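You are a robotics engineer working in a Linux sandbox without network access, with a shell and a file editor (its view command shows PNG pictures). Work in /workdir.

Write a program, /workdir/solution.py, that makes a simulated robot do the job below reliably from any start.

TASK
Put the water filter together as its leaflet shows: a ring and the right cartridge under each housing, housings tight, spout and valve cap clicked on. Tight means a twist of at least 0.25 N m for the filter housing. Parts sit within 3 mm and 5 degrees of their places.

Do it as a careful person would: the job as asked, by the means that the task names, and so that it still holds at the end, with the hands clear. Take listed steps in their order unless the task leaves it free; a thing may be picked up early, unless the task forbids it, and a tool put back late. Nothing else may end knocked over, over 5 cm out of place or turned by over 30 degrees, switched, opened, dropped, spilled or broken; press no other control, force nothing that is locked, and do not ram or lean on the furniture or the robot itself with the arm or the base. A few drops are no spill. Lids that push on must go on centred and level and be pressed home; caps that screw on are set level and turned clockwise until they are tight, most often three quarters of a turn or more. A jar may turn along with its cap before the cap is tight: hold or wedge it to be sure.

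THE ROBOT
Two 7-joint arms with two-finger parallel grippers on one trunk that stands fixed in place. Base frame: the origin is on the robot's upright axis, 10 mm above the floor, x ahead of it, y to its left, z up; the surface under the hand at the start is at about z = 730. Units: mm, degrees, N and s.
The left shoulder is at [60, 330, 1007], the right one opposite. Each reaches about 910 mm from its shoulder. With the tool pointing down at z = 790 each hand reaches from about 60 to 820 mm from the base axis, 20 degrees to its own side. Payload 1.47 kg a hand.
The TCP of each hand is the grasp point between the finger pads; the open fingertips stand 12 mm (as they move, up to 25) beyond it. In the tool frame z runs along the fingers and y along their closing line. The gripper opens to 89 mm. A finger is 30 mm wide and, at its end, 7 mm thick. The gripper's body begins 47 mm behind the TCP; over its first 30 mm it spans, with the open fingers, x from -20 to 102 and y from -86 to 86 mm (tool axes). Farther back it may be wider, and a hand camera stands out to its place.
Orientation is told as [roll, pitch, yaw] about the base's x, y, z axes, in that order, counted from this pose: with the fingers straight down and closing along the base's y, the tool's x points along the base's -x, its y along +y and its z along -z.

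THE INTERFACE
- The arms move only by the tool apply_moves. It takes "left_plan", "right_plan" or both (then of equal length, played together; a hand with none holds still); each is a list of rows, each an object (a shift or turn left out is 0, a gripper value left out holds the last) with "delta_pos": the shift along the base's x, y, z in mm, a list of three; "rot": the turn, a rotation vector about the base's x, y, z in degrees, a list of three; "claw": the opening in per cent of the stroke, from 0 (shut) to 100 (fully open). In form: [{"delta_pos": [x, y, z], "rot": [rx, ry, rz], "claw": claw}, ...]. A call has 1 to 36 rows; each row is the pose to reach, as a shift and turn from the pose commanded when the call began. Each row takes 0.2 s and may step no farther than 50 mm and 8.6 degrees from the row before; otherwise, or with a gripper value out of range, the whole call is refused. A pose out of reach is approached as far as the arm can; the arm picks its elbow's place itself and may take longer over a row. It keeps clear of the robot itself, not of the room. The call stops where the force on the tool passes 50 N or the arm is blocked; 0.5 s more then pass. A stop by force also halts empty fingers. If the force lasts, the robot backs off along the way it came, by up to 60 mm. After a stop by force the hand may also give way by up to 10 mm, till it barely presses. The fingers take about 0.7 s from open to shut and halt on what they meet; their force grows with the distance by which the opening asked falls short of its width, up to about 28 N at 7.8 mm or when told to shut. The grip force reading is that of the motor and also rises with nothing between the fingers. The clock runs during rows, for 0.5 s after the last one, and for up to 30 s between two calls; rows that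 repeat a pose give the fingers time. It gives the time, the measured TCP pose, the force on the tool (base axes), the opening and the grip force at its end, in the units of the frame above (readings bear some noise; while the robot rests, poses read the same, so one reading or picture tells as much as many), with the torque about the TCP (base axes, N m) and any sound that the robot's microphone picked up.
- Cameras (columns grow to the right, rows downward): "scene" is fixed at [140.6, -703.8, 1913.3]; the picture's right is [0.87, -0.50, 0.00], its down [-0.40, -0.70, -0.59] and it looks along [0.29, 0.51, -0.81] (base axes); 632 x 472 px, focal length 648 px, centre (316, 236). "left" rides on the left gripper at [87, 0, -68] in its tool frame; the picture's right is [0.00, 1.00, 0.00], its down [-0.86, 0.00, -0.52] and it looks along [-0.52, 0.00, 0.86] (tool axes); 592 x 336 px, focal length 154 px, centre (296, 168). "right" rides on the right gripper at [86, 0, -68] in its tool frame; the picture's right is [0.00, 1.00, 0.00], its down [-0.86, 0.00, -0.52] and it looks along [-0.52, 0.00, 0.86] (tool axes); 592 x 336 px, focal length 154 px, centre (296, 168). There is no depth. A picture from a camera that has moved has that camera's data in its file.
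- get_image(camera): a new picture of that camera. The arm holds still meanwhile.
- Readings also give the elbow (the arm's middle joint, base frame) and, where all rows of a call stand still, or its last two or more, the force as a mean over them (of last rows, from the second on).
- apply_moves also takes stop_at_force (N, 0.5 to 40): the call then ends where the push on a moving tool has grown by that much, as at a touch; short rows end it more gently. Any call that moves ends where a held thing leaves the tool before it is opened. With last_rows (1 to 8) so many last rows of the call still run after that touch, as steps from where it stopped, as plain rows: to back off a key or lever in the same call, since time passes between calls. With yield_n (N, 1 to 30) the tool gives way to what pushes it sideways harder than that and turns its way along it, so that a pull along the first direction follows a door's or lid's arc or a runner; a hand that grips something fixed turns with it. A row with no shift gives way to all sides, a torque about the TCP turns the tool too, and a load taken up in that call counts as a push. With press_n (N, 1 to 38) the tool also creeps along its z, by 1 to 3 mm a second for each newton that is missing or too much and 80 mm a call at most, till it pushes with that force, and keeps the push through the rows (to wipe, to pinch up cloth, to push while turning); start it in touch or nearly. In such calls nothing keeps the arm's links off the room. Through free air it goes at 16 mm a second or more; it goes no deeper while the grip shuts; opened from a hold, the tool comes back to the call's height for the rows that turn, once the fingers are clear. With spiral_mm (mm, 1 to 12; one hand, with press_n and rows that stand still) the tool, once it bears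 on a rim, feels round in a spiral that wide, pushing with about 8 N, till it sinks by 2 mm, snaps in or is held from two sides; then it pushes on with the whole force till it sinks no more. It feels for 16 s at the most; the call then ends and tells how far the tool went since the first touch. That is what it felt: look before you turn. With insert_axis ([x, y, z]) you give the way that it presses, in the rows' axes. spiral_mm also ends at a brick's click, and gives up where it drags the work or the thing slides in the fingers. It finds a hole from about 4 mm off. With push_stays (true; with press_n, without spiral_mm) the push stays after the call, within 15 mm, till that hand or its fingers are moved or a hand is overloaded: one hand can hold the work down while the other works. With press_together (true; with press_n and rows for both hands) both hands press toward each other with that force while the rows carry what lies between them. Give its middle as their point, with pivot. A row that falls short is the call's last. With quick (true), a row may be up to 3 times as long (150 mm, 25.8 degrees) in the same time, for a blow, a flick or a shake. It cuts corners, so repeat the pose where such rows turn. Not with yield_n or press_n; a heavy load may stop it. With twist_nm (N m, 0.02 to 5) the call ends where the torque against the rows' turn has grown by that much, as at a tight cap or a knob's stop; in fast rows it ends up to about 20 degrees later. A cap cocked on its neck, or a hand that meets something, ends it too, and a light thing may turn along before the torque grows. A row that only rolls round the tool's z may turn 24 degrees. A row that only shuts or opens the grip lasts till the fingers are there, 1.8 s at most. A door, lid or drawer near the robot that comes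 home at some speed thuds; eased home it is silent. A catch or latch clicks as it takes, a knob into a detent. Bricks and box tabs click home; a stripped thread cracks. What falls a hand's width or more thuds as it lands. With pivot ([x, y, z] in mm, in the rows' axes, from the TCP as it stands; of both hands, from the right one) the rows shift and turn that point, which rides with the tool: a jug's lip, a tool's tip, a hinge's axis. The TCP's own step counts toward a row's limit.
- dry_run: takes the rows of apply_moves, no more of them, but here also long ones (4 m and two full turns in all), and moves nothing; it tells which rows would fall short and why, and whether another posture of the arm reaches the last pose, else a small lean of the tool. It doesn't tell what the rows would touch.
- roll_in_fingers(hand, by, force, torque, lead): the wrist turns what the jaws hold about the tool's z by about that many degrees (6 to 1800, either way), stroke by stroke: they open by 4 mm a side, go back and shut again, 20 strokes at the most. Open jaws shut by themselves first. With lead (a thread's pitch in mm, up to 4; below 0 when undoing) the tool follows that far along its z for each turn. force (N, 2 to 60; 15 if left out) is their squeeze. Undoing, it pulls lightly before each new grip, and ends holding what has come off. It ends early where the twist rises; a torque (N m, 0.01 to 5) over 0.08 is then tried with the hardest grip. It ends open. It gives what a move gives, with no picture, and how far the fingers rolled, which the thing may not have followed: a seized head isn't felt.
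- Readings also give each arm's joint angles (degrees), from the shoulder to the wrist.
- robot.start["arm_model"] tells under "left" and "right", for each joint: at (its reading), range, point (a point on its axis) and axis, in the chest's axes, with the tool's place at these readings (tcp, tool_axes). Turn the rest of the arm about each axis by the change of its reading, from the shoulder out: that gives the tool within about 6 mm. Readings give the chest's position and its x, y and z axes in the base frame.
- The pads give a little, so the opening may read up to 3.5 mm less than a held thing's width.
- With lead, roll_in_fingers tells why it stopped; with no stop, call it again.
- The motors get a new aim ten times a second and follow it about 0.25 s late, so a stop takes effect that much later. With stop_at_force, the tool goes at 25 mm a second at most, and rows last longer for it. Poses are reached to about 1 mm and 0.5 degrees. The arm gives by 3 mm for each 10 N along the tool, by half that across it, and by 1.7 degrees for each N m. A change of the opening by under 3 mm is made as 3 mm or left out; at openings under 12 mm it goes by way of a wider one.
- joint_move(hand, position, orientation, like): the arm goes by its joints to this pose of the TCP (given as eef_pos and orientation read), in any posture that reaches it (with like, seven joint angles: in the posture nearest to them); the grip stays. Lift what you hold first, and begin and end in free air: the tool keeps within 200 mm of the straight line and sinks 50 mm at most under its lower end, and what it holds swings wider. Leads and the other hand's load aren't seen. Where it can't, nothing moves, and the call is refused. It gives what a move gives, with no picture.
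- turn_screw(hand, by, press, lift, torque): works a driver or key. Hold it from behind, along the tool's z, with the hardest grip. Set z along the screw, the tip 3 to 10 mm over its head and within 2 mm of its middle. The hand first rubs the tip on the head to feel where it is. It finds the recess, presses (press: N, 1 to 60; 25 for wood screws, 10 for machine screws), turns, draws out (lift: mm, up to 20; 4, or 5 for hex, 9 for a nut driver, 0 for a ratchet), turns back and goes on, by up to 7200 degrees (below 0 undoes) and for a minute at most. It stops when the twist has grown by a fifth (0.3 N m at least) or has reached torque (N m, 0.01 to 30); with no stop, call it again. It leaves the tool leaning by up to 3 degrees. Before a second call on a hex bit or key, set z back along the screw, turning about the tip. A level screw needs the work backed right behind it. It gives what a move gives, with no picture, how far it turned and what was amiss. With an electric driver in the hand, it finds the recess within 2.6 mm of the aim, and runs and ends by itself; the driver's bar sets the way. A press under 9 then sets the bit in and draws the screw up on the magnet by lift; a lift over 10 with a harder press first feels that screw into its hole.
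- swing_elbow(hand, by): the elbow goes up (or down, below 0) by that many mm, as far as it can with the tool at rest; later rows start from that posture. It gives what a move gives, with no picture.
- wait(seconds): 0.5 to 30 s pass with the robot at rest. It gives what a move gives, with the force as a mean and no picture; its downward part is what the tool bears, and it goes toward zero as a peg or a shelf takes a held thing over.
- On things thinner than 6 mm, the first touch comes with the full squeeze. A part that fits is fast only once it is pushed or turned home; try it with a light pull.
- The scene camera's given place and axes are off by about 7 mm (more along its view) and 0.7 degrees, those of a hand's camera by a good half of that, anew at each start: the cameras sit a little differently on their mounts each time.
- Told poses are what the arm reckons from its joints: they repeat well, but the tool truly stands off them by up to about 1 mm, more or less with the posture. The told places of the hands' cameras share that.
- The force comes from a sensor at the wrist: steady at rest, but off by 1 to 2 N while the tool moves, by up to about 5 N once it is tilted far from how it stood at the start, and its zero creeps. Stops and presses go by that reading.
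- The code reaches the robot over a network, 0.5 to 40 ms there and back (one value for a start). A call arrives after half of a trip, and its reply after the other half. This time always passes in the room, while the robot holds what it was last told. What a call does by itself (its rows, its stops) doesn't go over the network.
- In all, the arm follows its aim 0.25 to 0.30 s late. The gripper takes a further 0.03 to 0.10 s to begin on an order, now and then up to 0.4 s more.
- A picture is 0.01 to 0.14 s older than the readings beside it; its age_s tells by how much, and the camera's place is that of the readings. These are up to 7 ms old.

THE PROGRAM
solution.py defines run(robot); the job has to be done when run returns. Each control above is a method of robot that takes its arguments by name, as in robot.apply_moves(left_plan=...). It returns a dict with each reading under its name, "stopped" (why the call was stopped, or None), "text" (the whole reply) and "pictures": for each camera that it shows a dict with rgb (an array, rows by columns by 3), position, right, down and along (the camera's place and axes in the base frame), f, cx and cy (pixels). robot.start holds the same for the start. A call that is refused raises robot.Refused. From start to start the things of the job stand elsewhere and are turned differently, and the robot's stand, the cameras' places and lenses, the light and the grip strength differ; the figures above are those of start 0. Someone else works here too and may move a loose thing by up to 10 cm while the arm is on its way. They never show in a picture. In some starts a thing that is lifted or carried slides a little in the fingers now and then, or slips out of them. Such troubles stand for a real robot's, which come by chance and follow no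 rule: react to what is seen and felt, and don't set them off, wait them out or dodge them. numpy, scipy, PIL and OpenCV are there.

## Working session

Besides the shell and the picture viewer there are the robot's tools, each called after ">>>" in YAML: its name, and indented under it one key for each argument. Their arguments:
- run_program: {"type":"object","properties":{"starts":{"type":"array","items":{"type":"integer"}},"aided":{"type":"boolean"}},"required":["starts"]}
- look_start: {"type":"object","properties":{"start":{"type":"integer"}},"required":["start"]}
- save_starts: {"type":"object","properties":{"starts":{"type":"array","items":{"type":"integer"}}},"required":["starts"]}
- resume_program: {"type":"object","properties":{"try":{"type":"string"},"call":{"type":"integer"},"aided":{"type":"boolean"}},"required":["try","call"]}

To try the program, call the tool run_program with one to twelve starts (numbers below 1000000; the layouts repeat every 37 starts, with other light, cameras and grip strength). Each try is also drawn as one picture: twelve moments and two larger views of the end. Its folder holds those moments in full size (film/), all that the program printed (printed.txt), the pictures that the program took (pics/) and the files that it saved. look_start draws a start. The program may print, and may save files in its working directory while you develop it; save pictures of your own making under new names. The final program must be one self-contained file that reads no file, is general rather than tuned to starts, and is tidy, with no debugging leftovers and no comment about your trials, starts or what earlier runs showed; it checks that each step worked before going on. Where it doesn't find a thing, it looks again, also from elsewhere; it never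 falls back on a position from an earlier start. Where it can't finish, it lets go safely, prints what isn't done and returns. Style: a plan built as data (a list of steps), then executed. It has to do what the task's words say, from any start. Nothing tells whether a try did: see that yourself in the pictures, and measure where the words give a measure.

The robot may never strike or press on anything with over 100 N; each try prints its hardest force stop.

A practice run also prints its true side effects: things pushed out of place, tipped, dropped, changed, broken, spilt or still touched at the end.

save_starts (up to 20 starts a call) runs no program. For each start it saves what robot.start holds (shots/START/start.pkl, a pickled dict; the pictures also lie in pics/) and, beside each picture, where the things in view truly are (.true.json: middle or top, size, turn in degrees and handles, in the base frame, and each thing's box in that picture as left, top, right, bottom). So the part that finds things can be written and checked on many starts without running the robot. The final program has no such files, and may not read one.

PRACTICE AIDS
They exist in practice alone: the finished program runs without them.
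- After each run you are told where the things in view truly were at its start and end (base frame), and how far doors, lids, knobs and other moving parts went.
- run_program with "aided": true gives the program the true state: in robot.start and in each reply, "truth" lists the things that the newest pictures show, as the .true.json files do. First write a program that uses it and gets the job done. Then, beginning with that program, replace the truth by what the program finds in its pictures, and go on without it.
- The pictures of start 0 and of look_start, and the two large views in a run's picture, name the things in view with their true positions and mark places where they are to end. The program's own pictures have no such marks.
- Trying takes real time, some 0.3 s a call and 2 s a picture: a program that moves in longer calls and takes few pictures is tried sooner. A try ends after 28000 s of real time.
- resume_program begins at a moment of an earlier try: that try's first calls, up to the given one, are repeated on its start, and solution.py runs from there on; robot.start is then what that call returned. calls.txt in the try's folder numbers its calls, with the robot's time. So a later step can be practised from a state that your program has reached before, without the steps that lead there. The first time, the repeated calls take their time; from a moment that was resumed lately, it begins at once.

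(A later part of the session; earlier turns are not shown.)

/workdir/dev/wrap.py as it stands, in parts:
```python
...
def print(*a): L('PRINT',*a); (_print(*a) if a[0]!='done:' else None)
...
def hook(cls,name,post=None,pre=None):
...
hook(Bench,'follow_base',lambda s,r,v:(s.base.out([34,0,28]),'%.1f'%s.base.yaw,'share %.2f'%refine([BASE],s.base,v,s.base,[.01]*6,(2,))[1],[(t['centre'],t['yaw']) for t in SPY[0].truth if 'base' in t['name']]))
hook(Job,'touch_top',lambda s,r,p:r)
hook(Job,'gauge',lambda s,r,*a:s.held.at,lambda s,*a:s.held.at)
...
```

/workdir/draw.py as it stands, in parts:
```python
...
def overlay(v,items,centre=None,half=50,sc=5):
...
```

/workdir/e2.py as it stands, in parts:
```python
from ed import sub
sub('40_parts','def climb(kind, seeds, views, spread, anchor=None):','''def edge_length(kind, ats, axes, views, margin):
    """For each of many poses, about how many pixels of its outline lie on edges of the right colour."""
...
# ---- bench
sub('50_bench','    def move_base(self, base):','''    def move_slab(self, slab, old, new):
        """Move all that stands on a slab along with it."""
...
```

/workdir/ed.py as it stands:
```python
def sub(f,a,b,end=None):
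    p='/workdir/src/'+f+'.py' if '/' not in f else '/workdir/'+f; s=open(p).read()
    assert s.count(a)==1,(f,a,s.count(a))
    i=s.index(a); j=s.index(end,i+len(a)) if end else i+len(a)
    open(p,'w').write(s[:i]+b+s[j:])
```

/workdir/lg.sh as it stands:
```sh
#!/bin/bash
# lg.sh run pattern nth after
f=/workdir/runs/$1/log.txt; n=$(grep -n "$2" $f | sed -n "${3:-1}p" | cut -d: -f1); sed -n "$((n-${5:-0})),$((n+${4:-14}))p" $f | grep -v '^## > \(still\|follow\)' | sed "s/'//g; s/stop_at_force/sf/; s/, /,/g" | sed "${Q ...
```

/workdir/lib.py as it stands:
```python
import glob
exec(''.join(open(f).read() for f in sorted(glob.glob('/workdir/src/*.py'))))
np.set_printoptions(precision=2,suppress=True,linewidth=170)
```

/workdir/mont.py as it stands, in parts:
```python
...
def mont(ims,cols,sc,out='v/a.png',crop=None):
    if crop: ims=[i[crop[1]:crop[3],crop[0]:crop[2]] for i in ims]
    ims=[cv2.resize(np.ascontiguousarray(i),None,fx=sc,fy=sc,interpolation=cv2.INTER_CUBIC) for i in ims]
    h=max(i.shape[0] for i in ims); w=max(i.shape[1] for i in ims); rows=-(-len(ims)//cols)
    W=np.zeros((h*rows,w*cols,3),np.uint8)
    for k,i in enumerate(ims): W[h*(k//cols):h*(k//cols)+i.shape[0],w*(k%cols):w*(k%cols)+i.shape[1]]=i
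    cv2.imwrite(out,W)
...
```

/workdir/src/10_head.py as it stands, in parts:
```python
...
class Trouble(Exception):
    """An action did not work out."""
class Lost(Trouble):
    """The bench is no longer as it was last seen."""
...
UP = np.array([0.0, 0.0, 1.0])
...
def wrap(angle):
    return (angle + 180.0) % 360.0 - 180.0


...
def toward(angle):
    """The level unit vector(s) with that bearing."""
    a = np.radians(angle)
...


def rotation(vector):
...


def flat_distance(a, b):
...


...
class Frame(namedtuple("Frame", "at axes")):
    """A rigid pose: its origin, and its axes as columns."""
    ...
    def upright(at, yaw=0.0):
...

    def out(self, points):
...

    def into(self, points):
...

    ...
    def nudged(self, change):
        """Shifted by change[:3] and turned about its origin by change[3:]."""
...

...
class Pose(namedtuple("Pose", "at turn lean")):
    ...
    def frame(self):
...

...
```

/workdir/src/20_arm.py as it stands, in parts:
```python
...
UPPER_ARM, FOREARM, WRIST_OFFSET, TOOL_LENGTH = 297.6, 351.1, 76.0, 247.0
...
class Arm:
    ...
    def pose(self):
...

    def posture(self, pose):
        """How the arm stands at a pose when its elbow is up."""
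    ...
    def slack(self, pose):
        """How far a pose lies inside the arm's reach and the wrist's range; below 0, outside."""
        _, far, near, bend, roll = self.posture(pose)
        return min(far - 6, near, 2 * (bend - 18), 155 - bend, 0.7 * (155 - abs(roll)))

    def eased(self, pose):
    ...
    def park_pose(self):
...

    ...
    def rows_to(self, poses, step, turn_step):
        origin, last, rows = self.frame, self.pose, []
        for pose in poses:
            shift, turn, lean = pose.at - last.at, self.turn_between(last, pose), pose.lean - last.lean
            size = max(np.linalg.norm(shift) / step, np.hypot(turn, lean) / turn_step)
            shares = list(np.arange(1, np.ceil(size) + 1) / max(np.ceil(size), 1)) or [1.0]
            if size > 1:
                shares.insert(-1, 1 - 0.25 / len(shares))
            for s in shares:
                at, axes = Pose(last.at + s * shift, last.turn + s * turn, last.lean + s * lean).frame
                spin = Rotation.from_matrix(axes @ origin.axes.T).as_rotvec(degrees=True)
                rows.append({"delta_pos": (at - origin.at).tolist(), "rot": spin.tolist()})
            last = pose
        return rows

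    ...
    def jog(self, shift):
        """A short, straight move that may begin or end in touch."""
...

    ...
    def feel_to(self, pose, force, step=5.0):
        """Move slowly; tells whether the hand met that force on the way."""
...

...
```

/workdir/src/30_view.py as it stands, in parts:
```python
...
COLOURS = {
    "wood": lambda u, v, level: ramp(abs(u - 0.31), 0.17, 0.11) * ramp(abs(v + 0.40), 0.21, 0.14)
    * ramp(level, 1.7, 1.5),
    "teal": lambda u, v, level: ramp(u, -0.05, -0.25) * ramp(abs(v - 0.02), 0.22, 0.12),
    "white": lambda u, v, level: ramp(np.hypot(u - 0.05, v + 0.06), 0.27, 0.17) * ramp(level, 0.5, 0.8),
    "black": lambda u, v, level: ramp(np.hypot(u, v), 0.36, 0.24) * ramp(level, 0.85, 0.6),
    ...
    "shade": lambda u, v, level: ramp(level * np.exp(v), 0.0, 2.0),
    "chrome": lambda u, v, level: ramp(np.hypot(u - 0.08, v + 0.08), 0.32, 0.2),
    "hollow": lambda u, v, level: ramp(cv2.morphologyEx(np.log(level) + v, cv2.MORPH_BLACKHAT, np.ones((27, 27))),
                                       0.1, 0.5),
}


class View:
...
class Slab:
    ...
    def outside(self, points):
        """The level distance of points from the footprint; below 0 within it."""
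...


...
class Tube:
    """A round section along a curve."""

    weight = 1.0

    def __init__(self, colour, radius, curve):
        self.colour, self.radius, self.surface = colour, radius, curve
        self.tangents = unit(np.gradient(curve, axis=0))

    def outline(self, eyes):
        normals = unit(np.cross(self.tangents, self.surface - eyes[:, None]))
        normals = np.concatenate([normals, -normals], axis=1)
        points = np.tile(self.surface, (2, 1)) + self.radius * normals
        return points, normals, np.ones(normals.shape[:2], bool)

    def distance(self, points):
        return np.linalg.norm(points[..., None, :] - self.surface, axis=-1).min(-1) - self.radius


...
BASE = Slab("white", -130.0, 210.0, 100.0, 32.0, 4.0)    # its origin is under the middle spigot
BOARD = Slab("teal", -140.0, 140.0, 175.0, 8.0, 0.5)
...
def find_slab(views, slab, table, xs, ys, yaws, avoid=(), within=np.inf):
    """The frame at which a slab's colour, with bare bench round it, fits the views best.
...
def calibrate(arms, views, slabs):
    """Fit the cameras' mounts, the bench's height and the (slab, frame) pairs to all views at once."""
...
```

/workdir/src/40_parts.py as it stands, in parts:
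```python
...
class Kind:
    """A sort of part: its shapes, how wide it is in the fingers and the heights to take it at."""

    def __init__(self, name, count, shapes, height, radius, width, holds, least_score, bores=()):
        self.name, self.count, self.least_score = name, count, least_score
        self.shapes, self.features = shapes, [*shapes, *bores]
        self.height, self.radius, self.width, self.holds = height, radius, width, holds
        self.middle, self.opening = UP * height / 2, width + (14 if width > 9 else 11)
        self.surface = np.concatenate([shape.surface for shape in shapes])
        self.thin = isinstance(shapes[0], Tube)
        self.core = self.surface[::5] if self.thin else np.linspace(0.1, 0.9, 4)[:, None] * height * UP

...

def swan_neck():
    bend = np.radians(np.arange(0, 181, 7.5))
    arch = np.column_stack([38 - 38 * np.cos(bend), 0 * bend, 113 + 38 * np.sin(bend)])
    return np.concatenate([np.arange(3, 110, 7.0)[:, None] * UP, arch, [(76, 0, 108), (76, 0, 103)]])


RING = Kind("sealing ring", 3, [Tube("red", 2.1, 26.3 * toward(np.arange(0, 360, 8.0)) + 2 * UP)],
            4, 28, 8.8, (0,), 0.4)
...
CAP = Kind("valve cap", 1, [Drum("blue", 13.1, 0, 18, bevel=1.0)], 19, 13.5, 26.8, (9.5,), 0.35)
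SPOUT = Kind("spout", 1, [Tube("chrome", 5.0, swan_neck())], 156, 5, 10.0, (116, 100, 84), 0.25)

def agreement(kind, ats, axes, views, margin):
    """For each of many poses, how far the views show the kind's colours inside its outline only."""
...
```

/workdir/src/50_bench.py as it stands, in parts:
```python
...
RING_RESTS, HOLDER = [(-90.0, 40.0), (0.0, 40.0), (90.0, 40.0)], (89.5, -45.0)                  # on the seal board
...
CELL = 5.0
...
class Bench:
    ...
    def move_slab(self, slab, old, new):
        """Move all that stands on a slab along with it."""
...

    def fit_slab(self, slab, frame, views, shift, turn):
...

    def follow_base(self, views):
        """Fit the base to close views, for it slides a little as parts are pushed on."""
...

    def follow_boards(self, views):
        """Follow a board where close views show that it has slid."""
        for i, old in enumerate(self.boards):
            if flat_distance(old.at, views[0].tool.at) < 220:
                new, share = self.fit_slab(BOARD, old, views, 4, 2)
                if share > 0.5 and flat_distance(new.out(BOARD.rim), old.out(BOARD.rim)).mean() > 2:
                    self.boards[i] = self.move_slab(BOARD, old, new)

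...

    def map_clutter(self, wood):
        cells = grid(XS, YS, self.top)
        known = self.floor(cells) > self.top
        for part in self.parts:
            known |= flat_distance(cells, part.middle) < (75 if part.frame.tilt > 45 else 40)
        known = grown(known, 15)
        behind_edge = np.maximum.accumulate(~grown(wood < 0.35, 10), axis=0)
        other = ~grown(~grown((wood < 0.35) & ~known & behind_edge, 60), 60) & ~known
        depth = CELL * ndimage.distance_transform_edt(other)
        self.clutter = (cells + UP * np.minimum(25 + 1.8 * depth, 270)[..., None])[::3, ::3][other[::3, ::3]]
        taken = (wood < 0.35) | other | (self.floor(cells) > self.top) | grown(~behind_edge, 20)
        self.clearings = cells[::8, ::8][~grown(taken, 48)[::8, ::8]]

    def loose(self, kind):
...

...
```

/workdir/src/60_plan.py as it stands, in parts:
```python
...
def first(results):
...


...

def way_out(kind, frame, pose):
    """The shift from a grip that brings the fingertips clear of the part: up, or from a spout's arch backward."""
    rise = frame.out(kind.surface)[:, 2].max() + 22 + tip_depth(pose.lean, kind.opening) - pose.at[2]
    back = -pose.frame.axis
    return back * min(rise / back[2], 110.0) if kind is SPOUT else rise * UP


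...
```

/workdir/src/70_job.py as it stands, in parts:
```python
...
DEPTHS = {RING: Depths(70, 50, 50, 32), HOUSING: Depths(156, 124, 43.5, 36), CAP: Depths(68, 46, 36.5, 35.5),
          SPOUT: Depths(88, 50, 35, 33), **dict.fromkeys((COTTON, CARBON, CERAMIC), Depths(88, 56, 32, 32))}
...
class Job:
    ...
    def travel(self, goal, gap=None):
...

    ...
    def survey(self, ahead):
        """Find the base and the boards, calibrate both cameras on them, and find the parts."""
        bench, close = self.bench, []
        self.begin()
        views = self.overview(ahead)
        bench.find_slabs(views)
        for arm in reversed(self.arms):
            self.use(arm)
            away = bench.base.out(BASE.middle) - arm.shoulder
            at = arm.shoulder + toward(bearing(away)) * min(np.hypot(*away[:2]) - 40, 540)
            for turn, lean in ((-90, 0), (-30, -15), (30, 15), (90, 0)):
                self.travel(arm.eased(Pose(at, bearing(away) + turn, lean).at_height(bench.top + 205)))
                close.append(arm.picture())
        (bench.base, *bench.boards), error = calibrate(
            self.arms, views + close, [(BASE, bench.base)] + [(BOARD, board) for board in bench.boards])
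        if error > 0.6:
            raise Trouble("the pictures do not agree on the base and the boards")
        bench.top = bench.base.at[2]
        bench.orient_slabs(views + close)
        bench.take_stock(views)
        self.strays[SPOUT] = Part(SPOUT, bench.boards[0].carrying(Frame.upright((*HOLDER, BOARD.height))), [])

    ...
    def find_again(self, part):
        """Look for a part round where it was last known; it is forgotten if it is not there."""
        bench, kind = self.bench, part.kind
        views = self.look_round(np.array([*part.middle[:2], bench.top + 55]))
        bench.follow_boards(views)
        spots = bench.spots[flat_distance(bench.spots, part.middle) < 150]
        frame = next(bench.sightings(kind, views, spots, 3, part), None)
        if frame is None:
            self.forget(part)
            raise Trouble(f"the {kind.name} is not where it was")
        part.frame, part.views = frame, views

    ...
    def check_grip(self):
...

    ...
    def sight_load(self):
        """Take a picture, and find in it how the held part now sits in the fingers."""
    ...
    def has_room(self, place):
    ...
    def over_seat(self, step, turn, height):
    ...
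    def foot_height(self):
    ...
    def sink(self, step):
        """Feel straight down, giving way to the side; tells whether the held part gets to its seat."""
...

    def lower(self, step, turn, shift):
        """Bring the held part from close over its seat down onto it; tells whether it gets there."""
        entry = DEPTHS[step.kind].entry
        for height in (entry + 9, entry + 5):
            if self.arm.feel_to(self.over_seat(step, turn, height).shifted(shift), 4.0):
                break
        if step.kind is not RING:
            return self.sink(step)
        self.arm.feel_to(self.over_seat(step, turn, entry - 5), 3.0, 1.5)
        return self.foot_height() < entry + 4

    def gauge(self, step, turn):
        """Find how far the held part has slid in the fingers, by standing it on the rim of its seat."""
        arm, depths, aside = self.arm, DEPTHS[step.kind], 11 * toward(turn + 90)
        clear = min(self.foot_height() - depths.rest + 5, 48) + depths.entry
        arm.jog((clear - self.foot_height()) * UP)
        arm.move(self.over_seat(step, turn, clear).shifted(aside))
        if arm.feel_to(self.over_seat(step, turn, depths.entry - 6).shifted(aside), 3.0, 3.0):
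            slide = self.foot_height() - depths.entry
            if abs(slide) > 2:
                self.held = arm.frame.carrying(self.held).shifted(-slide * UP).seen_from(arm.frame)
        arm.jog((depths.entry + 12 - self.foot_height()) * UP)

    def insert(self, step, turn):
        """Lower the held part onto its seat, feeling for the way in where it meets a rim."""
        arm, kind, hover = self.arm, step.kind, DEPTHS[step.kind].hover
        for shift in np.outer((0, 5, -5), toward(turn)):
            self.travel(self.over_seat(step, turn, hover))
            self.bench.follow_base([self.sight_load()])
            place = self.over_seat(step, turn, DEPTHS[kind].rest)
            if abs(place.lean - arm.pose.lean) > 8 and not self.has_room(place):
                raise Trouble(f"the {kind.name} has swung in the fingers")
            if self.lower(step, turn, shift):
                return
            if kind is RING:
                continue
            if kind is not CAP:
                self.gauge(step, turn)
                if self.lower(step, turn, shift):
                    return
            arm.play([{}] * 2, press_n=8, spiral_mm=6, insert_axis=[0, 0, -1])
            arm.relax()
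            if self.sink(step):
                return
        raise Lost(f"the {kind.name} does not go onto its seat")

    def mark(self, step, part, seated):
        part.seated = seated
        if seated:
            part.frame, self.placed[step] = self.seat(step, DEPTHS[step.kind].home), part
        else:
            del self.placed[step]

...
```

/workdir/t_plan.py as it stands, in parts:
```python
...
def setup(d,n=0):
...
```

View /workdir/v/a.png

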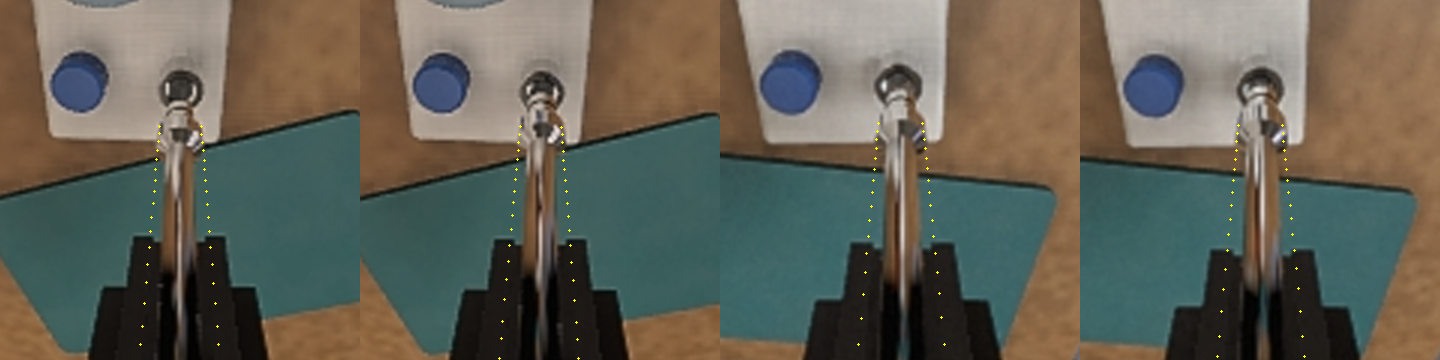

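```bash
cd /workdir && cat t_moves.py; python t_moves.py 014_start19 014_start14 014_start15 2>&1 | tail -30; W=200 ./lg.sh 014_start19 'pick valve' 1 45 0 | grep -v "r 2  ->"; grep -A9 "still_there (False\|still_there (np.False" runs/014_start1[45]/log.txt | grep "## <" | cut -c1-200
```

```text
import pickle,sys,numpy as np
for d in sys.argv[1:]:
    start,M=pickle.load(open(f'{d}/meta.pkl','rb')); last={}
    print(d)
    for i,m in enumerate(M):
        for t in m['truth'] or []:
            if 'board' in t['name'] or 'base' in t['name']:
                c=np.array(t['centre']+[t['yaw']],float)
                if t['name'] in last and np.abs(c-last[t['name']]).max()>1.5: print('  ',i,m['n'],m['tag'],t['name'],last[t['name']],'->',c); last[t['name']]=c
                last.setdefault(t['name'],c)
Traceback (most recent call last):
  File "/workdir/t_moves.py", line 3, in <module>
    start,M=pickle.load(open(f'{d}/meta.pkl','rb')); last={}
                        ~~~~^^^^^^^^^^^^^^^^^^^^^^
FileNotFoundError: [Errno 2] No such file or directory: '014_start19/meta.pkl'
## > pick valve cap [ 308.6 -463.4  746.3] ease 12.1 right lean 0/-0 roll 13/58 goal [ 346.1 -240.2  773.3]
208 t547 l 25  -> [369.5,440.0,1036.5] [-0.4,25.1,179.5] F[0.0,0.0,-2.0] Tz-0.01 g88.9/0.1 
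209 t548 joint l 0  -> [370.1,439.6,1037.0] [-0.4,25.0,179.9] F[-0.1,-0.5,-1.8] Tz0.03 g88.9/0.0 
210 t552 r 14  -> [308.6,-462.8,800.9] [0.1,0.0,164.9] F[0.3,0.4,0.1] Tz0.01 g41.0/0.1 
211 pic right #44
## < still_there (np.True_,0.99,ERR [-0.1  0.8 -1.7] tilt 0.0/0)
213 t554 r 6 {sf: 4.0} -> [309.7,-463.7,764.3] [-0.1,-0.3,165.4] F[0.1,0.4,0.3] Tz0.01 g41.0/0.0 
214 t556 r 1  -> [309.7,-463.7,764.4] [-0.1,-0.3,165.4] F[0.0,0.6,0.4] Tz0.01 g27.0/28.3 
215 t558 r 7 {sf: 7.0} -> [310.2,-463.9,792.5] [-0.2,-0.3,165.4] F[0.2,0.3,-0.1] Tz0.0 g27.0/28.2 
## < pick (([ 0.2, 0. ,27.6]),([ -0.3, -0. ,-57.3]))
## > insert 
216 t562 r 18  -> [345.8,-240.1,832.5] [0.3,0.0,-105.1] F[0.3,0.4,0.1] Tz0.01 g27.0/28.5 
## > sight_load None
217 pic right #45
## < sight_load (([ 0.2, 0. ,27.6]),([ -0.3, -0. ,-57.3]),,ERR [-1.1 -0.  -1.6] tilt 0.4/1)
## < follow_base (([ 437.8,-139.1, 764.8]),-121.4,share 0.76,[([439.0,-140.0,767.0],-121.0)])
218 t563 r 4 {sf: 4.0} -> [345.4,-240.2,819.7] [-0.1,-0.4,-105.2] F[-0.1,0.4,0.0] Tz0.02 g27.0/28.6 
219 t564 r 1 {sf: 4.0} -> [345.2,-240.7,815.1] [0.0,-0.4,-105.2] F[0.2,0.5,0.1] Tz0.0 g27.0/27.6 
## > sink 
220 t566 r 7 {sf: 4.0} -> [346.2,-240.3,800.5] [0.0,-0.3,-105.2] F[1.0,0.9,1.0] Tz0.01 g27.0/27.5 ["STOP 7 (right hand): force
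## < sink (np.True_,foot 36.1)
## < insert foot 36.1
## > push_home 
runs/014_start14/log.txt:## < still_there (False, '-0.03', 'ERR [ 6.7 -2.8 -2.3] tilt 0.0/0')
runs/014_start14/log.txt-## < find_again (array([ 504.5, -454.4,  764.1]), '1.00', 'ERR [-0.5 -0.4 -1.9] tilt 0.0/0')
runs/014_start15/log.txt:## < still_there (False, '0.39', 'ERR [ 1.4  5.5 -0.9] tilt 1.0/1')
runs/014_start15/log.txt-## < find_again (array([ 615.6, -421.9,  816.7]), '0.40', 'ERR [ 0.7  0.3 -0.9] tilt 1.0/1')
```

```bash
cd /workdir && python t_moves.py runs/014_start19 runs/014_start14 runs/014_start13 runs/014_start15; cat > t_x.py <<'E'
import sys; sys.argv=sys.argv[:1]
from t_plan import *; from draw import *; from mont import mont
j,b,start,M,mk=setup('014_start19')
for i in (3,4,5,15,18,21,44,45,46,47,48,49,50): print(i,M[i]['n'],M[i]['tag'],[(t['centre'],t['yaw']) for t in M[i]['truth'] if 'spout' in t['name'] or 'seal b' in t['name']])
mont([overlay(mk(M[i]),[(SPOUT.shapes,b.loose(SPOUT)[0].frame),([BOARD],b.boards[0])],sc=1) for i in (44,47)],2,1.3)
E
python t_x.py;  W=200 ./lg.sh 014_start19 'pick spout' 1 1 28 | grep -v "r 2  ->"
```

```text
runs/014_start19
   41 189 pick filter base [ 444. -142.  767. -120.] -> [ 440. -141.  767. -121.]
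   46 245 touch_top filter base [ 440. -141.  767. -121.] -> [ 438. -140.  767. -122.]
   48 261 pick seal board [ 491. -454.  753.  -89.] -> [ 516. -447.  753.  -88.]
   49 265 pick seal board [ 516. -447.  753.  -88.] -> [ 535. -443.  753.  -87.]
   50 267 find_again seal board [ 535. -443.  753.  -87.] -> [ 533. -444.  753.  -88.]
runs/014_start14
runs/014_start13
   38 177 pick filter base [ 558.  -12.  776. -152.] -> [ 557.   -9.  776. -153.]
runs/014_start15
   35 162 pick filter base [527.   8. 759. -46.] -> [526.  10. 759. -46.]
   41 205 pick filter base [526.  10. 759. -46.] -> [526.  12. 759. -46.]
3 14 overview [([545.0, -498.0, 824.0], -179.0)]
4 16 overview [([545.0, -498.0, 824.0], -179.0), ([491.0, -454.0, 753.0], -89.0)]
5 18 overview [([545.0, -498.0, 824.0], -179.0), ([491.0, -454.0, 753.0], -89.0)]
15 47 sight_load [([547.0, -509.0, 824.0], -164.0)]
18 58 pick [([547.0, -509.0, 824.0], -164.0), ([492.0, -454.0, 753.0], -89.0)]
21 73 centre [([545.0, -509.0, 823.0], -164.0), ([491.0, -455.0, 753.0], -89.0)]
44 211 pick [([545.0, -509.0, 823.0], -164.0), ([491.0, -455.0, 753.0], -89.0)]
45 217 sight_load [([545.0, -509.0, 823.0], -164.0), ([491.0, -455.0, 753.0], -89.0)]
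46 245 touch_top [([545.0, -509.0, 823.0], -164.0), ([491.0, -455.0, 753.0], -89.0)]
47 257 pick [([545.0, -509.0, 823.0], -164.0), ([491.0, -455.0, 753.0], -89.0)]
48 261 pick [([570.0, -501.0, 823.0], -163.0), ([516.0, -447.0, 753.0], -88.0)]
49 265 pick [([590.0, -495.0, 824.0], -162.0), ([535.0, -443.0, 753.0], -87.0)]
50 267 find_again [([587.0, -497.0, 823.0], -163.0), ([533.0, -444.0, 753.0], -88.0)]
242 t587 r 1  -> [344.3,-240.0,795.3] [-0.1,-0.4,-104.9] F[0.1,0.4,0.3] Tz0.01 g35.7/0.1 
243 t588 r 5  -> [344.8,-239.7,835.9] [0.0,-0.3,-104.9] F[0.2,0.6,0.1] Tz0.01 g35.7/0.1 
## > click 
## > touch_top 
244 t592 r 14  -> [344.3,-240.6,846.3] [0.0,-0.3,178.6] F[0.3,0.4,0.4] Tz0.01 g39.5/0.0 
245 pic right #46
## < follow_base (([ 437.9,-139.9, 764.8]),-121.7,share 0.94,[([438.0,-140.0,767.0],-122.0)])
247 t595 r 13 {sf: 4.0} -> [345.1,-241.1,817.8] [0.0,-0.2,178.6] F[-0.1,0.4,1.3] Tz0.01 g0.0/22.0 ["STOP 10 (right hand): force
## < touch_top 2.255231899547539
## > push_home 
255 t604 r 5  -> [342.3,-241.8,847.5] [0.0,-0.1,178.6] F[0.0,0.1,0.2] Tz0.0 g0.0/22.6 
## PRINT done: valve cap clicked on
## > pick spout [ 581.8 -496.4  822.8] ease 15.7 right lean 0/-1 roll -60/47 goal [ 389.3 -268.2  771.8]
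256 t608 r 17  -> [581.8,-496.2,941.0] [0.1,-0.1,102.0] F[0.3,0.4,0.4] Tz0.0 g48.3/0.1 
```

View /workdir/v/a.png

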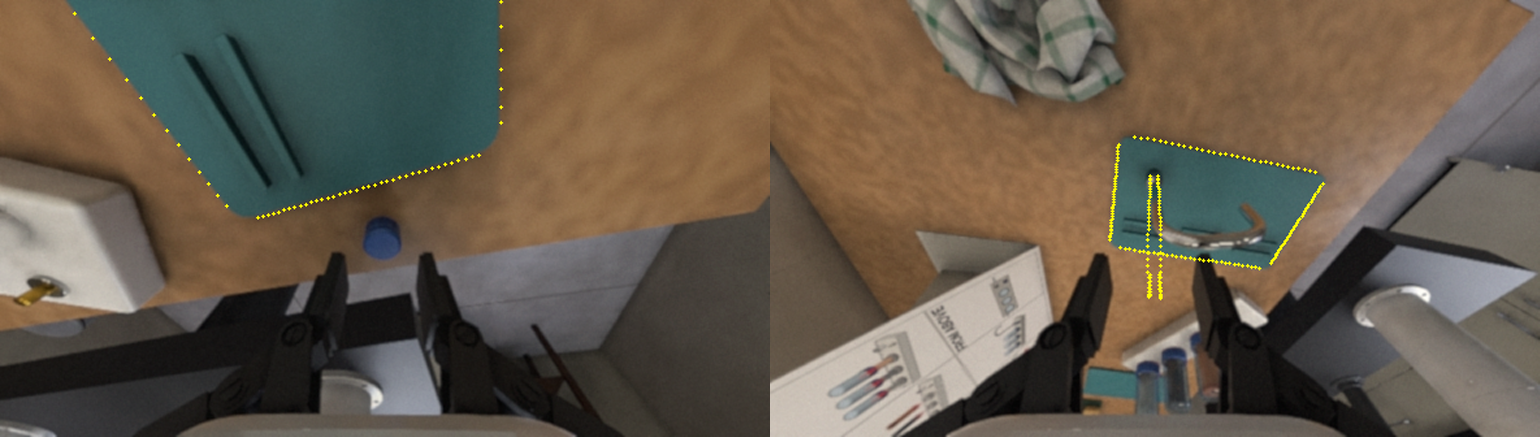

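```bash
cd /workdir && cat > t_yaw.py <<'E'
import sys; args=sys.argv[1:]; sys.argv=sys.argv[:1]
from t_plan import *; from draw import *; from mont import mont
for d in sorted({f.split('/')[1] for f in glob.glob('runs/01*/bench*.pkl')}):
    j,b,start,M,mk=setup(d); V=[mk(m) for m in M[:14]]
    t=[t for m in M[:6] for t in m['truth'] if 'spout' in t['name']][0]
    at=b.boards[0].out((*HOLDER,8)); Y=np.arange(-180,180,2.); ax=np.array([rotation(UP*(t['yaw']+y))@rotation([0,1,0]) for y in Y]); o=[]
    for vs in (V[:6],V):
      for f in (agreement,edge_length):
        s=f(SPOUT,at+0*ax[:,0],ax,vs,1.0); o.append('%4.0f %.2f/%.2f'%(Y[s.argmax()],s[abs(Y)<7].max()/(1 if f is agreement else 300),s[abs(Y)>14].max()/(1 if f is agreement else 300)))
    print(d,*o,sep=' | ')
    if d=='014_start19': mont([overlay(v,[],at+100*UP,70,3) for v in V[3:6]],3,1)
E
python t_yaw.py
```

```text
010_start21 |    2 0.42/0.33 |    0 0.78/0.61 |    2 0.35/0.30 |    0 1.14/1.00
010_start4 |    2 0.41/0.28 |    0 0.69/0.51 |    2 0.31/0.22 |    0 1.05/0.78
011_start0 |    0 0.41/0.22 |    2 0.63/0.34 |    0 0.35/0.24 |    2 1.20/0.99
011_start10 |    2 0.19/0.16 |    2 0.32/0.30 |    2 0.18/0.17 |   10 0.76/0.70
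011_start17 |    0 0.48/0.30 |    0 0.87/0.57 |    0 0.34/0.23 |    0 1.18/0.82
011_start27 |    2 0.38/0.19 |    0 0.73/0.37 |    2 0.34/0.22 |    0 1.47/1.06
011_start29 |    0 0.47/0.31 |   -2 0.96/0.76 |    0 0.39/0.28 |   -2 1.29/1.06
011_start32 |    2 0.51/0.34 |    2 1.02/0.61 |    2 0.40/0.30 |    2 1.60/1.19
011_start35 |    2 0.31/0.24 |    0 0.61/0.47 |    2 0.35/0.29 |    2 1.44/1.24
011_start8 |    0 0.53/0.28 |    0 0.93/0.51 |    0 0.45/0.32 |    0 1.66/1.25
012_start10 |    2 0.20/0.17 |  164 0.31/0.32 |    2 0.19/0.17 |   10 0.77/0.67
012_start17 |    0 0.46/0.30 |    0 0.91/0.59 |    0 0.33/0.22 |    0 1.23/0.83
012_start18 |    0 0.41/0.21 |    0 0.75/0.40 |    0 0.28/0.17 |    0 0.86/0.53
012_start21 |    2 0.43/0.34 |    8 0.75/0.61 |    2 0.35/0.30 |    8 1.11/0.99
012_start26 |    2 0.51/0.34 |    2 1.18/0.79 |    0 0.39/0.27 |    2 1.38/0.98
012_start36 |    0 0.50/0.23 |    0 0.91/0.41 |    0 0.37/0.19 |    0 1.01/0.50
013_start1 |    0 0.55/0.32 |    0 1.12/0.69 |    0 0.41/0.24 |    0 1.20/0.75
013_start10 |    2 0.19/0.17 |  148 0.31/0.31 |    2 0.18/0.16 |   12 0.73/0.62
013_start2 |    2 0.35/0.20 |    2 0.76/0.45 |    4 0.31/0.22 |    0 1.31/0.98
013_start3 |    0 0.60/0.38 |    0 1.05/0.70 |    0 0.47/0.34 |    0 1.55/1.21
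013_start5 |    0 0.54/0.30 |    0 1.07/0.61 |    0 0.46/0.31 |    0 1.68/1.21
013_start7 |    2 0.34/0.27 |    0 0.76/0.54 |    2 0.33/0.28 |    0 1.48/1.26
014_start11 |    2 0.47/0.30 |    2 0.79/0.51 |    2 0.36/0.27 |    0 1.25/0.99
014_start12 |    0 0.37/0.24 |    2 0.67/0.36 |    2 0.34/0.24 |    0 1.35/0.96
014_start13 |    2 0.38/0.23 |    2 0.69/0.43 |    2 0.36/0.26 |    2 1.49/1.24
014_start14 |    4 0.47/0.38 |    2 0.94/0.68 |    4 0.37/0.31 |    2 1.23/1.02
014_start15 |    0 0.45/0.17 |    0 0.70/0.26 |    0 0.31/0.13 |    0 0.77/0.31
014_start16 |    0 0.56/0.32 |    0 1.13/0.64 |    0 0.47/0.34 |    0 1.62/1.13
014_start19 |    2 0.33/0.33 |   -2 0.67/0.50 |    2 0.27/0.24 |    0 1.10/0.97
014_start20 |    2 0.38/0.22 |    0 0.74/0.41 |    2 0.31/0.20 |    2 1.00/0.63
```

View /workdir/v/a.png

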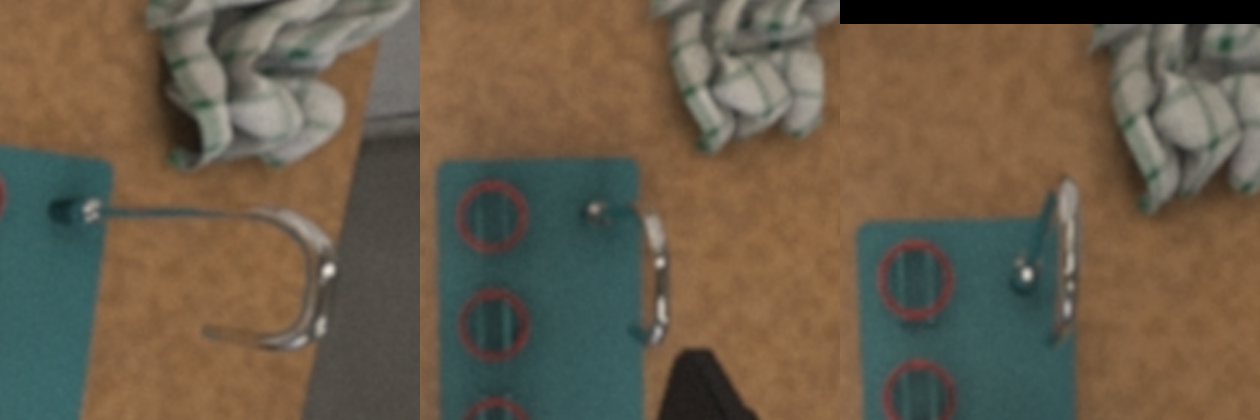

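```bash
cd /workdir && cat > t_yaw.py <<'E'
import sys; args=sys.argv[1:]; sys.argv=sys.argv[:1]
from t_plan import *; from draw import *; from mont import mont
COLOURS['grey']=COLOURS['chrome']
sn=swan_neck(); cr=sn[sn[:,2]>132]
K1=Kind('c',1,[Tube('chrome',5.,cr)],156,5,10,(1,),.2); K2=Kind('c',1,[Tube('grey',5.,cr)],156,5,10,(1,),.2)
K3=Kind('c',1,SPOUT.shapes,156,5,10,(1,),.2,[Tube('grey',5.,cr)]*2)
for d in sorted({f.split('/')[1] for f in glob.glob('runs/01*/bench*.pkl')}):
    j,b,start,M,mk=setup(d); V=[mk(m) for m in M[:6]]
    t=[t for m in M[:6] for t in m['truth'] if 'spout' in t['name']][0]
    cases=[(V,t,'ov')]
    for i,m in enumerate(M):
        T=[t for t in m['truth'] if 'spout' in t['name'] and t['tilt']<4]
        if T and m['tag'] in('pick','touch_top') and flat_distance(np.array(T[0]['centre']),mk(m).tool.at)<70 and mk(m).tool.at[2]>b.top+150 and len(cases)<3: cases.append(([mk(m)],T[0],m['tag'][:2]))
    o=[]
    for vs,t,tag in cases:
      at=Frame.upright(t['centre'],t['yaw']).out([-37,0,-78]); Y=np.arange(-180,180,1.) if tag=='ov' else np.arange(-40,41,1.); ax=np.array([rotation(UP*(t['yaw']+y))@rotation([0,1,0]) for y in Y]); o.append('|'+tag)
      for K in (SPOUT,K2,K3):
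        s=agreement(K,at+0*ax[:,0],ax,vs,1.0); o.append('%3.0f %2.0f/%2.0f'%(Y[s.argmax()],100*s[abs(Y)<7].max(),100*s[abs(Y)>14].max()))
    print(d[:3],d[9:].ljust(2),*o)
E
python t_yaw.py
```

```text
010 21 |ov   2 43/34   0 66/31   1 52/30 |pi  -2 50/11  -1 92/10  -2 67/ 9 |pi  -2 51/10  -2 90/15  -2 67/11
010 4  |ov   1 42/28   0 59/28   1 49/28 |pi  -1 50/26  -2 37/12  -1 58/25 |pi   4 45/29  -2 34/15   4 53/30
011 0  |ov   2 38/20   2 63/26   2 47/21 |pi   2 33/24   2 80/ 6   2 53/14
011 10 |ov   3 17/16   4 45/37   4 28/23
011 17 |ov   1 48/30   0 60/20   1 52/26 |pi   0 42/24  -1 37/14   0 53/26 |pi  -2 45/25  -3 36/13  -2 55/26
011 27 |ov   1 39/19   1 61/28   1 48/22 |pi  -1 49/39  -2 72/33  -1 59/37
011 29 |ov   0 42/31   0 66/34   0 51/29
011 32 |ov   1 48/35   1 67/26   1 56/30 |pi   2 63/37   2 76/23   2 68/31
011 35 |ov   3 32/24   2 51/30   2 39/25
011 8  |ov   1 51/27   1 64/26   1 56/25 |pi   0 67/31   0 80/ 9   0 73/19
012 10 |ov   4 18/17   4 45/35   4 29/22
012 17 |ov   1 47/29   0 60/20   1 51/25 |pi   1 84/23   1 100/13   1 91/19 |pi   1 50/36  14 47/47   1 47/41
012 18 |ov   1 42/22   2 59/20   2 48/19 |to  -1 60/26  -1 50/29  -1 56/26
012 21 |ov   2 43/35  -1 65/31   1 51/33 |pi   0 57/43 -27 39/44   0 50/44 |to   0 18/17   1 52/35   0 32/23
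012 26 |ov   0 51/34   1 82/21   0 63/28 |pi   0 65/40   0 46/34   0 57/38 |to   1 24/14   9 46/40   9 28/25
012 36 |ov   1 51/24   1 77/24   1 61/22 |to  -2 35/18   0 37/36  -2 35/25
013 1  |ov   0 57/32   1 66/23   1 60/26 |pi   0 86/35   4 80/20   0 82/28 |pi   0 48/13   1 65/25   0 54/17
013 10 |ov   4 19/17   4 44/34   4 29/23
013 2  |ov   4 36/21   2 66/28   2 47/22
013 3  |ov   2 60/40   2 78/33   2 67/36
013 5  |ov   2 56/31   1 73/27   2 62/28 |pi  -2 51/24  -2 63/28  -2 56/25
013 7  |ov   3 33/26   3 56/27   3 42/26
014 11 |ov   2 47/31   1 60/21   2 52/27
014 12 |ov   2 37/23   2 66/22   2 47/22 |pi   1 69/27   1 73/17   1 71/21
014 13 |ov   2 38/21   0 54/20   1 44/18 |pi   1 72/32  -2 75/18   1 73/26
014 14 |ov   4 45/39   3 64/34   3 53/37 |pi   0 84/42  -2 66/37   0 75/40
014 15 |ov   0 44/16  -1 75/25   0 56/19 |pi  -1 72/43   2 71/21   1 69/29 |pi   0 75/37  -1 76/21  -1 75/26
014 16 |ov   1 56/33   1 78/27   1 64/30 |pi   1 79/31   2 80/20   1 78/21
014 19 |ov   1 32/29   1 61/24   1 44/27 |pi   1 55/35  -1 79/19   0 64/31 |pi   1 59/36  -1 88/22  -1 69/31
014 20 |ov   2 40/21   2 69/25   2 51/22
```

```bash
cd /workdir && cat > e3.py <<'E'
from ed import sub
sub('30_view','''    "chrome": lambda u, v''','''    "grey": lambda u, v''')
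sub('30_view','''0.1, 0.5),
}
''','''0.1, 0.5),
}
COLOURS["chrome"] = COLOURS["grey"]
''')
sub('30_view','''    weight = 1.0

    def __init__(self, colour, radius, curve):
        self.colour, self.radius, self.surface = colour, radius, curve
''','''    def __init__(self, colour, radius, curve, weight=1.0):
        self.colour, self.radius, self.surface, self.weight = colour, radius, curve, weight
''')
sub('40_parts',"least_score, bores=()):","least_score, marks=()):")
sub('40_parts',"[*shapes, *bores]","[*shapes, *marks]")
sub('40_parts','''def swan_neck():''','''BEND = np.radians(np.arange(0, 181, 7.5))
ARCH = np.column_stack([38 - 38 * np.cos(BEND), 0 * BEND, 113 + 38 * np.sin(BEND)])
SWAN_NECK = np.concatenate([np.arange(3, 110, 7.0)[:, None] * UP, ARCH, [(76, 0, 108), (76, 0, 103)]])

''','''RING = Kind''')
sub('40_parts','''[Tube("chrome", 5.0, swan_neck())], 156, 5, 10.0, (116, 100, 84), 0.25)''','''[Tube("chrome", 5.0, SWAN_NECK)], 156, 5, 10.0, (116, 100, 84), 0.25,
             [Tube("grey", 5.0, ARCH[5:-5], weight=2.0)])''')
sub('20_arm','''        """How far a pose lies inside the arm's reach and the wrist's range; below 0, outside."""
        _, far, near, bend, roll = self.posture(pose)
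        return min(far - 6, near, 2 * (bend - 18), 155 - bend, 0.7 * (155 - abs(roll)))
''','''        """How far a pose is within the arm's reach and the wrist's range, and clear of the other arm."""
        _, far, near, bend, roll = self.posture(pose)
        ends = pose.frame.out([(0, 0, 0), (0, 0, -TOOL_LENGTH)])
        apart = ((ends - self.park_pose().at * [1, -1, 1]) @ toward(60.0 * self.side)).min()
        return min(far - 6, near, 2 * (bend - 18), 155 - bend, 0.7 * (155 - abs(roll)), apart - 230)
''')
sub('20_arm','''        origin, last, rows = self.frame, self.pose, []
''','''        origin, last = self.frame, self.pose
        askew = Rotation.from_matrix(last.frame.axes @ origin.axes.T).as_rotvec(degrees=True)
        count = int((np.linalg.norm(askew) + 6) // 7)
        rows = [{"rot": (askew * (i + 1) / count).tolist()} for i in range(count)]
''')
sub('60_plan','''def way_out(''','''def swung(held, ahead, aside):
    """How a part sits in the tool frame if it has swung so that its foot is off by that much."""
    return held.nudged([*(ahead * np.cross(held.axis, [0, 1, 0]) + [0, aside, 0]), 0, 0.5 * ahead, 0])


def likely_misses(kind, held):
    """The (ahead, aside) offsets to try for a part that has met the rim of its seat, the likeliest first."""
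    if kind is not SPOUT:
        return [(0, 0), (2.5, 0), (-2.5, 0), (0, 2), (0, -2), (5, 0), (-5, 0), (8, 0), (-8, 0)]
    sag = -held.axes[:, 0] @ np.cross(held.axis, [0, 1, 0])     # the arch's weight swings the foot this way
    aheads = sorted(np.arange(-20, 21, 2.5), key=lambda ahead: abs(ahead) - 0.45 * sag * ahead)[:12]
    return [(ahead, 0) for ahead in aheads] + list(product(aheads[:4], (2.5, -2.5)))


def way_out(''')
sub('70_job','''    def lower(self, step, turn, shift):''','''    def is_socketed(self):
        """Whether the held part's foot resists a small shift to the side."""
        arm = self.arm
        side, before = arm.frame.axes[:, 1], arm.push
        arm.jog(3 * side)
        resistance = (before - arm.push) @ side
        arm.jog(-3 * side)
        return resistance > 1.2

    def lower(self, step, turn):
        """Bring the held part from close over its seat down onto it; tells whether it gets there."""
        arm, entry = self.arm, DEPTHS[step.kind].entry
        for height in (entry + 9, entry + 5):
            if arm.feel_to(self.over_seat(step, turn, height), 4.0):
                break
        if step.kind is RING:
            arm.feel_to(self.over_seat(step, turn, entry - 5), 3.0, 1.5)
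            seated = self.foot_height() < entry + 4
        else:
            seated = self.sink(step) and (step.kind is not SPOUT or self.is_socketed())
        if not seated:
            arm.jog(max(entry + 9 - self.foot_height(), 5) * UP)
        self.check_grip()
        return seated

''','''    def gauge(''')
sub('70_job','''        clear = min(self.foot_height() - depths.rest + 5, 48) + depths.entry
''','''        clear = min(self.foot_height() - depths.rest, 48) + depths.entry
''')
sub('70_job','''    def insert(self''','''    def insert(self, step, turn):
        """Lower the held part onto its seat; if it meets the rim, it is tried a little to each side."""
        arm, kind, depths = self.arm, step.kind, DEPTHS[step.kind]
        for attempt in range(2):
            self.travel(self.over_seat(step, turn, depths.hover))
            self.bench.follow_base([self.sight_load()])
            place = self.over_seat(step, turn, depths.rest)
            if abs(place.lean - arm.pose.lean) > 8 and not self.has_room(place):
                raise Trouble(f"the {kind.name} has swung in the fingers")
            if not attempt and self.lower(step, turn):
                return
        if kind not in (RING, CAP):
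            self.gauge(step, turn)
        held = self.held
        for miss in likely_misses(kind, held):
            self.held = swung(held, *miss)
            if self.lower(step, turn):
                return
        self.held = held
        raise Lost(f"the {kind.name} does not go onto its seat")

''','''    def mark(''')
sub('70_job','''bench.top + 55]))''','''bench.top + (120 if kind is SPOUT else 55)]))''')
sub('50_bench','''    def follow_boards(self, views):''','''    def seek_slab(self, slab, old, views):
        """The best fit of a slab within a hand's length of where it was, and its share."""
        xs, ys = (np.arange(-300, 301, CELL) + centre for centre in old.out(slab.middle)[:2])
        new = find_slab(views, slab, self.top, xs, ys, old.yaw + np.arange(-40, 41, 4), within=120) or old
        return max((self.fit_slab(slab, frame, views, 9, 5) for frame in (old, new)), key=lambda fit: fit[1])

    def follow_boards(self, views):
        """Follow a board where close views show that it has slid."""
        for i, old in enumerate(self.boards):
            if flat_distance(old.at, views[0].tool.at) < 220:
                new, share = self.fit_slab(BOARD, old, views, 4, 2)
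                if share < 0.5:
                    new, share = self.seek_slab(BOARD, old, views)
                if share > 0.5 and flat_distance(new.out(BOARD.rim), old.out(BOARD.rim)).mean() > 2:
                    self.boards[i] = self.move_slab(BOARD, old, new)

    def follow_slabs(self, views):
        """Find the base and the boards again, near where they were."""
        self.base, *self.boards = (self.move_slab(slab, old, self.seek_slab(slab, old, views)[0])
                                   for slab, old in self.slabs())

    def slabs(self):
        return [(BASE, self.base)] + [(BOARD, board) for board in self.boards]

    def floor(self, points):
        """The height of the flat top under points."""
        heights = [slab.height * (slab.outside(frame.into(points)) < 0) for slab, frame in self.slabs()]
        return self.top + np.max(heights, axis=0)

''','''    def map_clutter(''')
sub('70_job','''calibrate(
            self.arms, views + close, [(BASE, bench.base)] + [(BOARD, board) for board in bench.boards])''','''calibrate(self.arms, views + close, bench.slabs())''')
sub('./dev/wrap.py',"hook(Job,'touch_top'","hook(Job,'is_socketed',lambda s,r:r)\nhook(Job,'touch_top'")
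E
python e3.py; export OMP_NUM_THREADS=1; D=$(ls -d runs/01*/bench*.pkl | cut -d/ -f2 | uniq | sort -t t -k3,3n -u); echo $D | xargs -n 7 -P2 python t_plan.py | cut -c1-260
```

```text
start8 11 13s sea R0 10|sea R0 10|sea R0 10|cot R20 14|car L10 15|cer R0 15|hou L30 13|hou L10 15|hou L0 15|val R-15 11|spo R0 15 psi-180 h116
start10 10 12s sea R0 10|sea R0 10|sea R28 9|cot R20 14|car L20 14|cer R0 15|hou R10 15|hou L20 14|hou L20 14|val R10 10|spo FAIL
start0 11 34s sea R0 10|sea R0 9|sea R0 9|cot R10 15|car L10 15|cer R0 15|hou L0>-1LIE 6|hou R30>-60rest 6|hou R0 15|hou L-30>65rest 5|hou R0 15|hou L0>-8LIE 7|hou L30>-60rest 7|hou L0 15|val R0 13|spo R0 13 psi-180 h116
start11 11 17s sea R0 9|sea R0 9|sea R0 9|cot L10 15|car L0 15|cer L0 15|hou L10 15|hou L0 15|hou L0>-4LIE 6|hou L30>-60rest 7|hou L0 15|val R0 12|spo R0 8 psi-180 h135
start1 11 12s sea L0 9|sea R0 10|sea R0 10|cot L0 15|car L0 15|cer L0 15|hou L0 15|hou L0 15|hou L0 15|val R0 14|spo R0 15 psi-180 h116
start12 11 13s sea R0 10|sea R0 9|sea R0 9|cot R10 15|car L10 15|cer R0 15|hou L20 14|hou L10 14|hou L10 15|val R0 13|spo R0 13 psi-180 h116
start2 11 15s sea R0 9|sea R0 9|sea R0 9|cot R10 14|car L0 15|cer R0 15|hou R10 15|hou L10 15|hou L10 15|val R0 13|spo R10 9 psi-15 h116
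start13 11 17s sea R0 9|sea R0 10|sea R0 10|cot L0 15|car L0 15|cer L0 15|hou L10 15|hou L0 15|hou L-30>61rest 7|hou R0 15|val R0 13|spo R0 13 psi-180 h116
start3 11 13s sea R0 10|sea R0 9|sea R0 8|cot L0 14|car L0 15|cer L0 15|hou L0 15|hou L0 15|hou L0 15|val R-15 13|spo R0 15 psi-180 h116
start4 11 14s sea L28 9|sea R28 9|sea R28 8|cot L0 15|car L0 15|cer L0 15|hou L0 15|hou L0 15|hou L-30>61rest 6|hou L0 15|val R0 14|spo R20 9 psi-180 h135
start14 11 23s sea R0 9|sea R0 9|sea R0 9|cot R0 15|car L0 15|cer R0 15|hou R10 15|hou L0 15|hou L0>-4LIE 6|hou R55>-35rest 7|hou R0 15|val R-15 12|spo R0 15 psi180 h116
start5 11 14s sea R0 10|sea R0 10|sea R0 9|cot L0 15|car L0 15|cer L0 15|hou L0 15|hou L0 15|hou L0 15|val R0 13|spo R42>42rest 8 psi-75 h100|spo L0 15 psi0 h116
start15 11 13s sea R0 10|sea R0 9|sea R0 8|cot L0 15|car L0 15|cer L0 15|hou L0 15|hou L0 15|hou L0 15|val R-15 12|spo R0 15 psi-180 h116
start7 11 13s sea R0 10|sea R0 9|sea R0 9|cot L0 15|car L0 15|cer R0 15|hou L0 15|hou L0 15|hou R10 14|val R0 13|spo R0 14 psi-180 h116
start16 11 13s sea R0 9|sea R0 9|sea R0 8|cot R10 15|car L0 15|cer L0 15|hou L20 14|hou L10 15|hou L0 15|val R0 13|spo R0 14 psi-180 h116
start17 11 18s sea R0 9|sea R0 9|sea R0 9|cot L0 15|car L0 15|cer L0 15|hou L0 15|hou L0 15|hou L0>-3LIE 8|hou L-30>60rest 7|hou L0 15|val R-15 12|spo R20>19rest 7 psi-180 h147|spo L10 13 psi0 h116
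start27 11 26s sea R0 10|sea R0 9|sea R0 9|cot R0 15|car L20 14|cer R0 15|hou L10 15|hou L-30>61rest 3|hou R0 15|hou R10>13LIE 7|hou R30>-60rest 7|hou R0 15|val R0 13|spo R0 15 psi-180 h116
start18 11 12s sea R0 10|sea R0 10|sea R0 9|cot L0 15|car L10 15|cer R10 15|hou L0 15|hou L0 15|hou L20 14|val R-15 12|spo R42 6 psi-90 h84
start29 11 17s sea R0 10|sea R0 10|sea R0 10|cot L0 15|car L0 15|cer L0 15|hou L0 15|hou L0 15|hou L-30>61rest 7|hou L0 15|val R0 9|spo R0 15 psi-180 h116
start19 11 14s sea R0 10|sea R28 9|sea R0 8|cot R0 15|car L0 15|cer R0 15|hou L0 15|hou L0 15|hou L0 14|val R-15 12|spo R0 15 psi-180 h116
start32 11 16s sea L0 10|sea R0 10|sea R0 10|cot L0 15|car L0 15|cer L0 15|hou L0 15|hou L0 15|hou L-30>63rest 5|hou L0 15|val R0 10|spo R0 14 psi-180 h116
start20 11 11s sea R0 9|sea R0 9|sea R0 9|cot L10 15|car L30 14|cer R10 15|hou L10 15|hou L10 14|hou L20 14|val R10 9|spo R42 7 psi90 h84
start21 11 15s sea R0 9|sea R0 8|sea R0 8|cot R0 15|car L0 15|cer R0 15|hou R0 15|hou L0 15|hou L0 15|val R-15 13|spo R-15 9 psi165 h116
start35 11 22s sea R0 10|sea R0 10|sea R0 10|cot L10 15|car L10 14|cer R0 15|hou L10 15|hou L10 15|hou L-15>-25LIE 7|hou L30>-60rest 7|hou R0 15|val R10 9|spo R20>19rest 8 psi180 h135|spo R30 9 psi45 h100
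start26 11 13s sea L0 10|sea L0 10|sea R0 10|cot L0 15|car L0 15|cer L0 15|hou L0 15|hou L0 15|hou L0 15|val R-30 11|spo R-15 14 psi-180 h116
start36 11 13s sea R0 10|sea R0 10|sea R0 9|cot L0 15|car L0 15|cer L0 15|hou L0 15|hou L0 15|hou L0 15|val R0 13|spo R-42 9 psi105 h100
```

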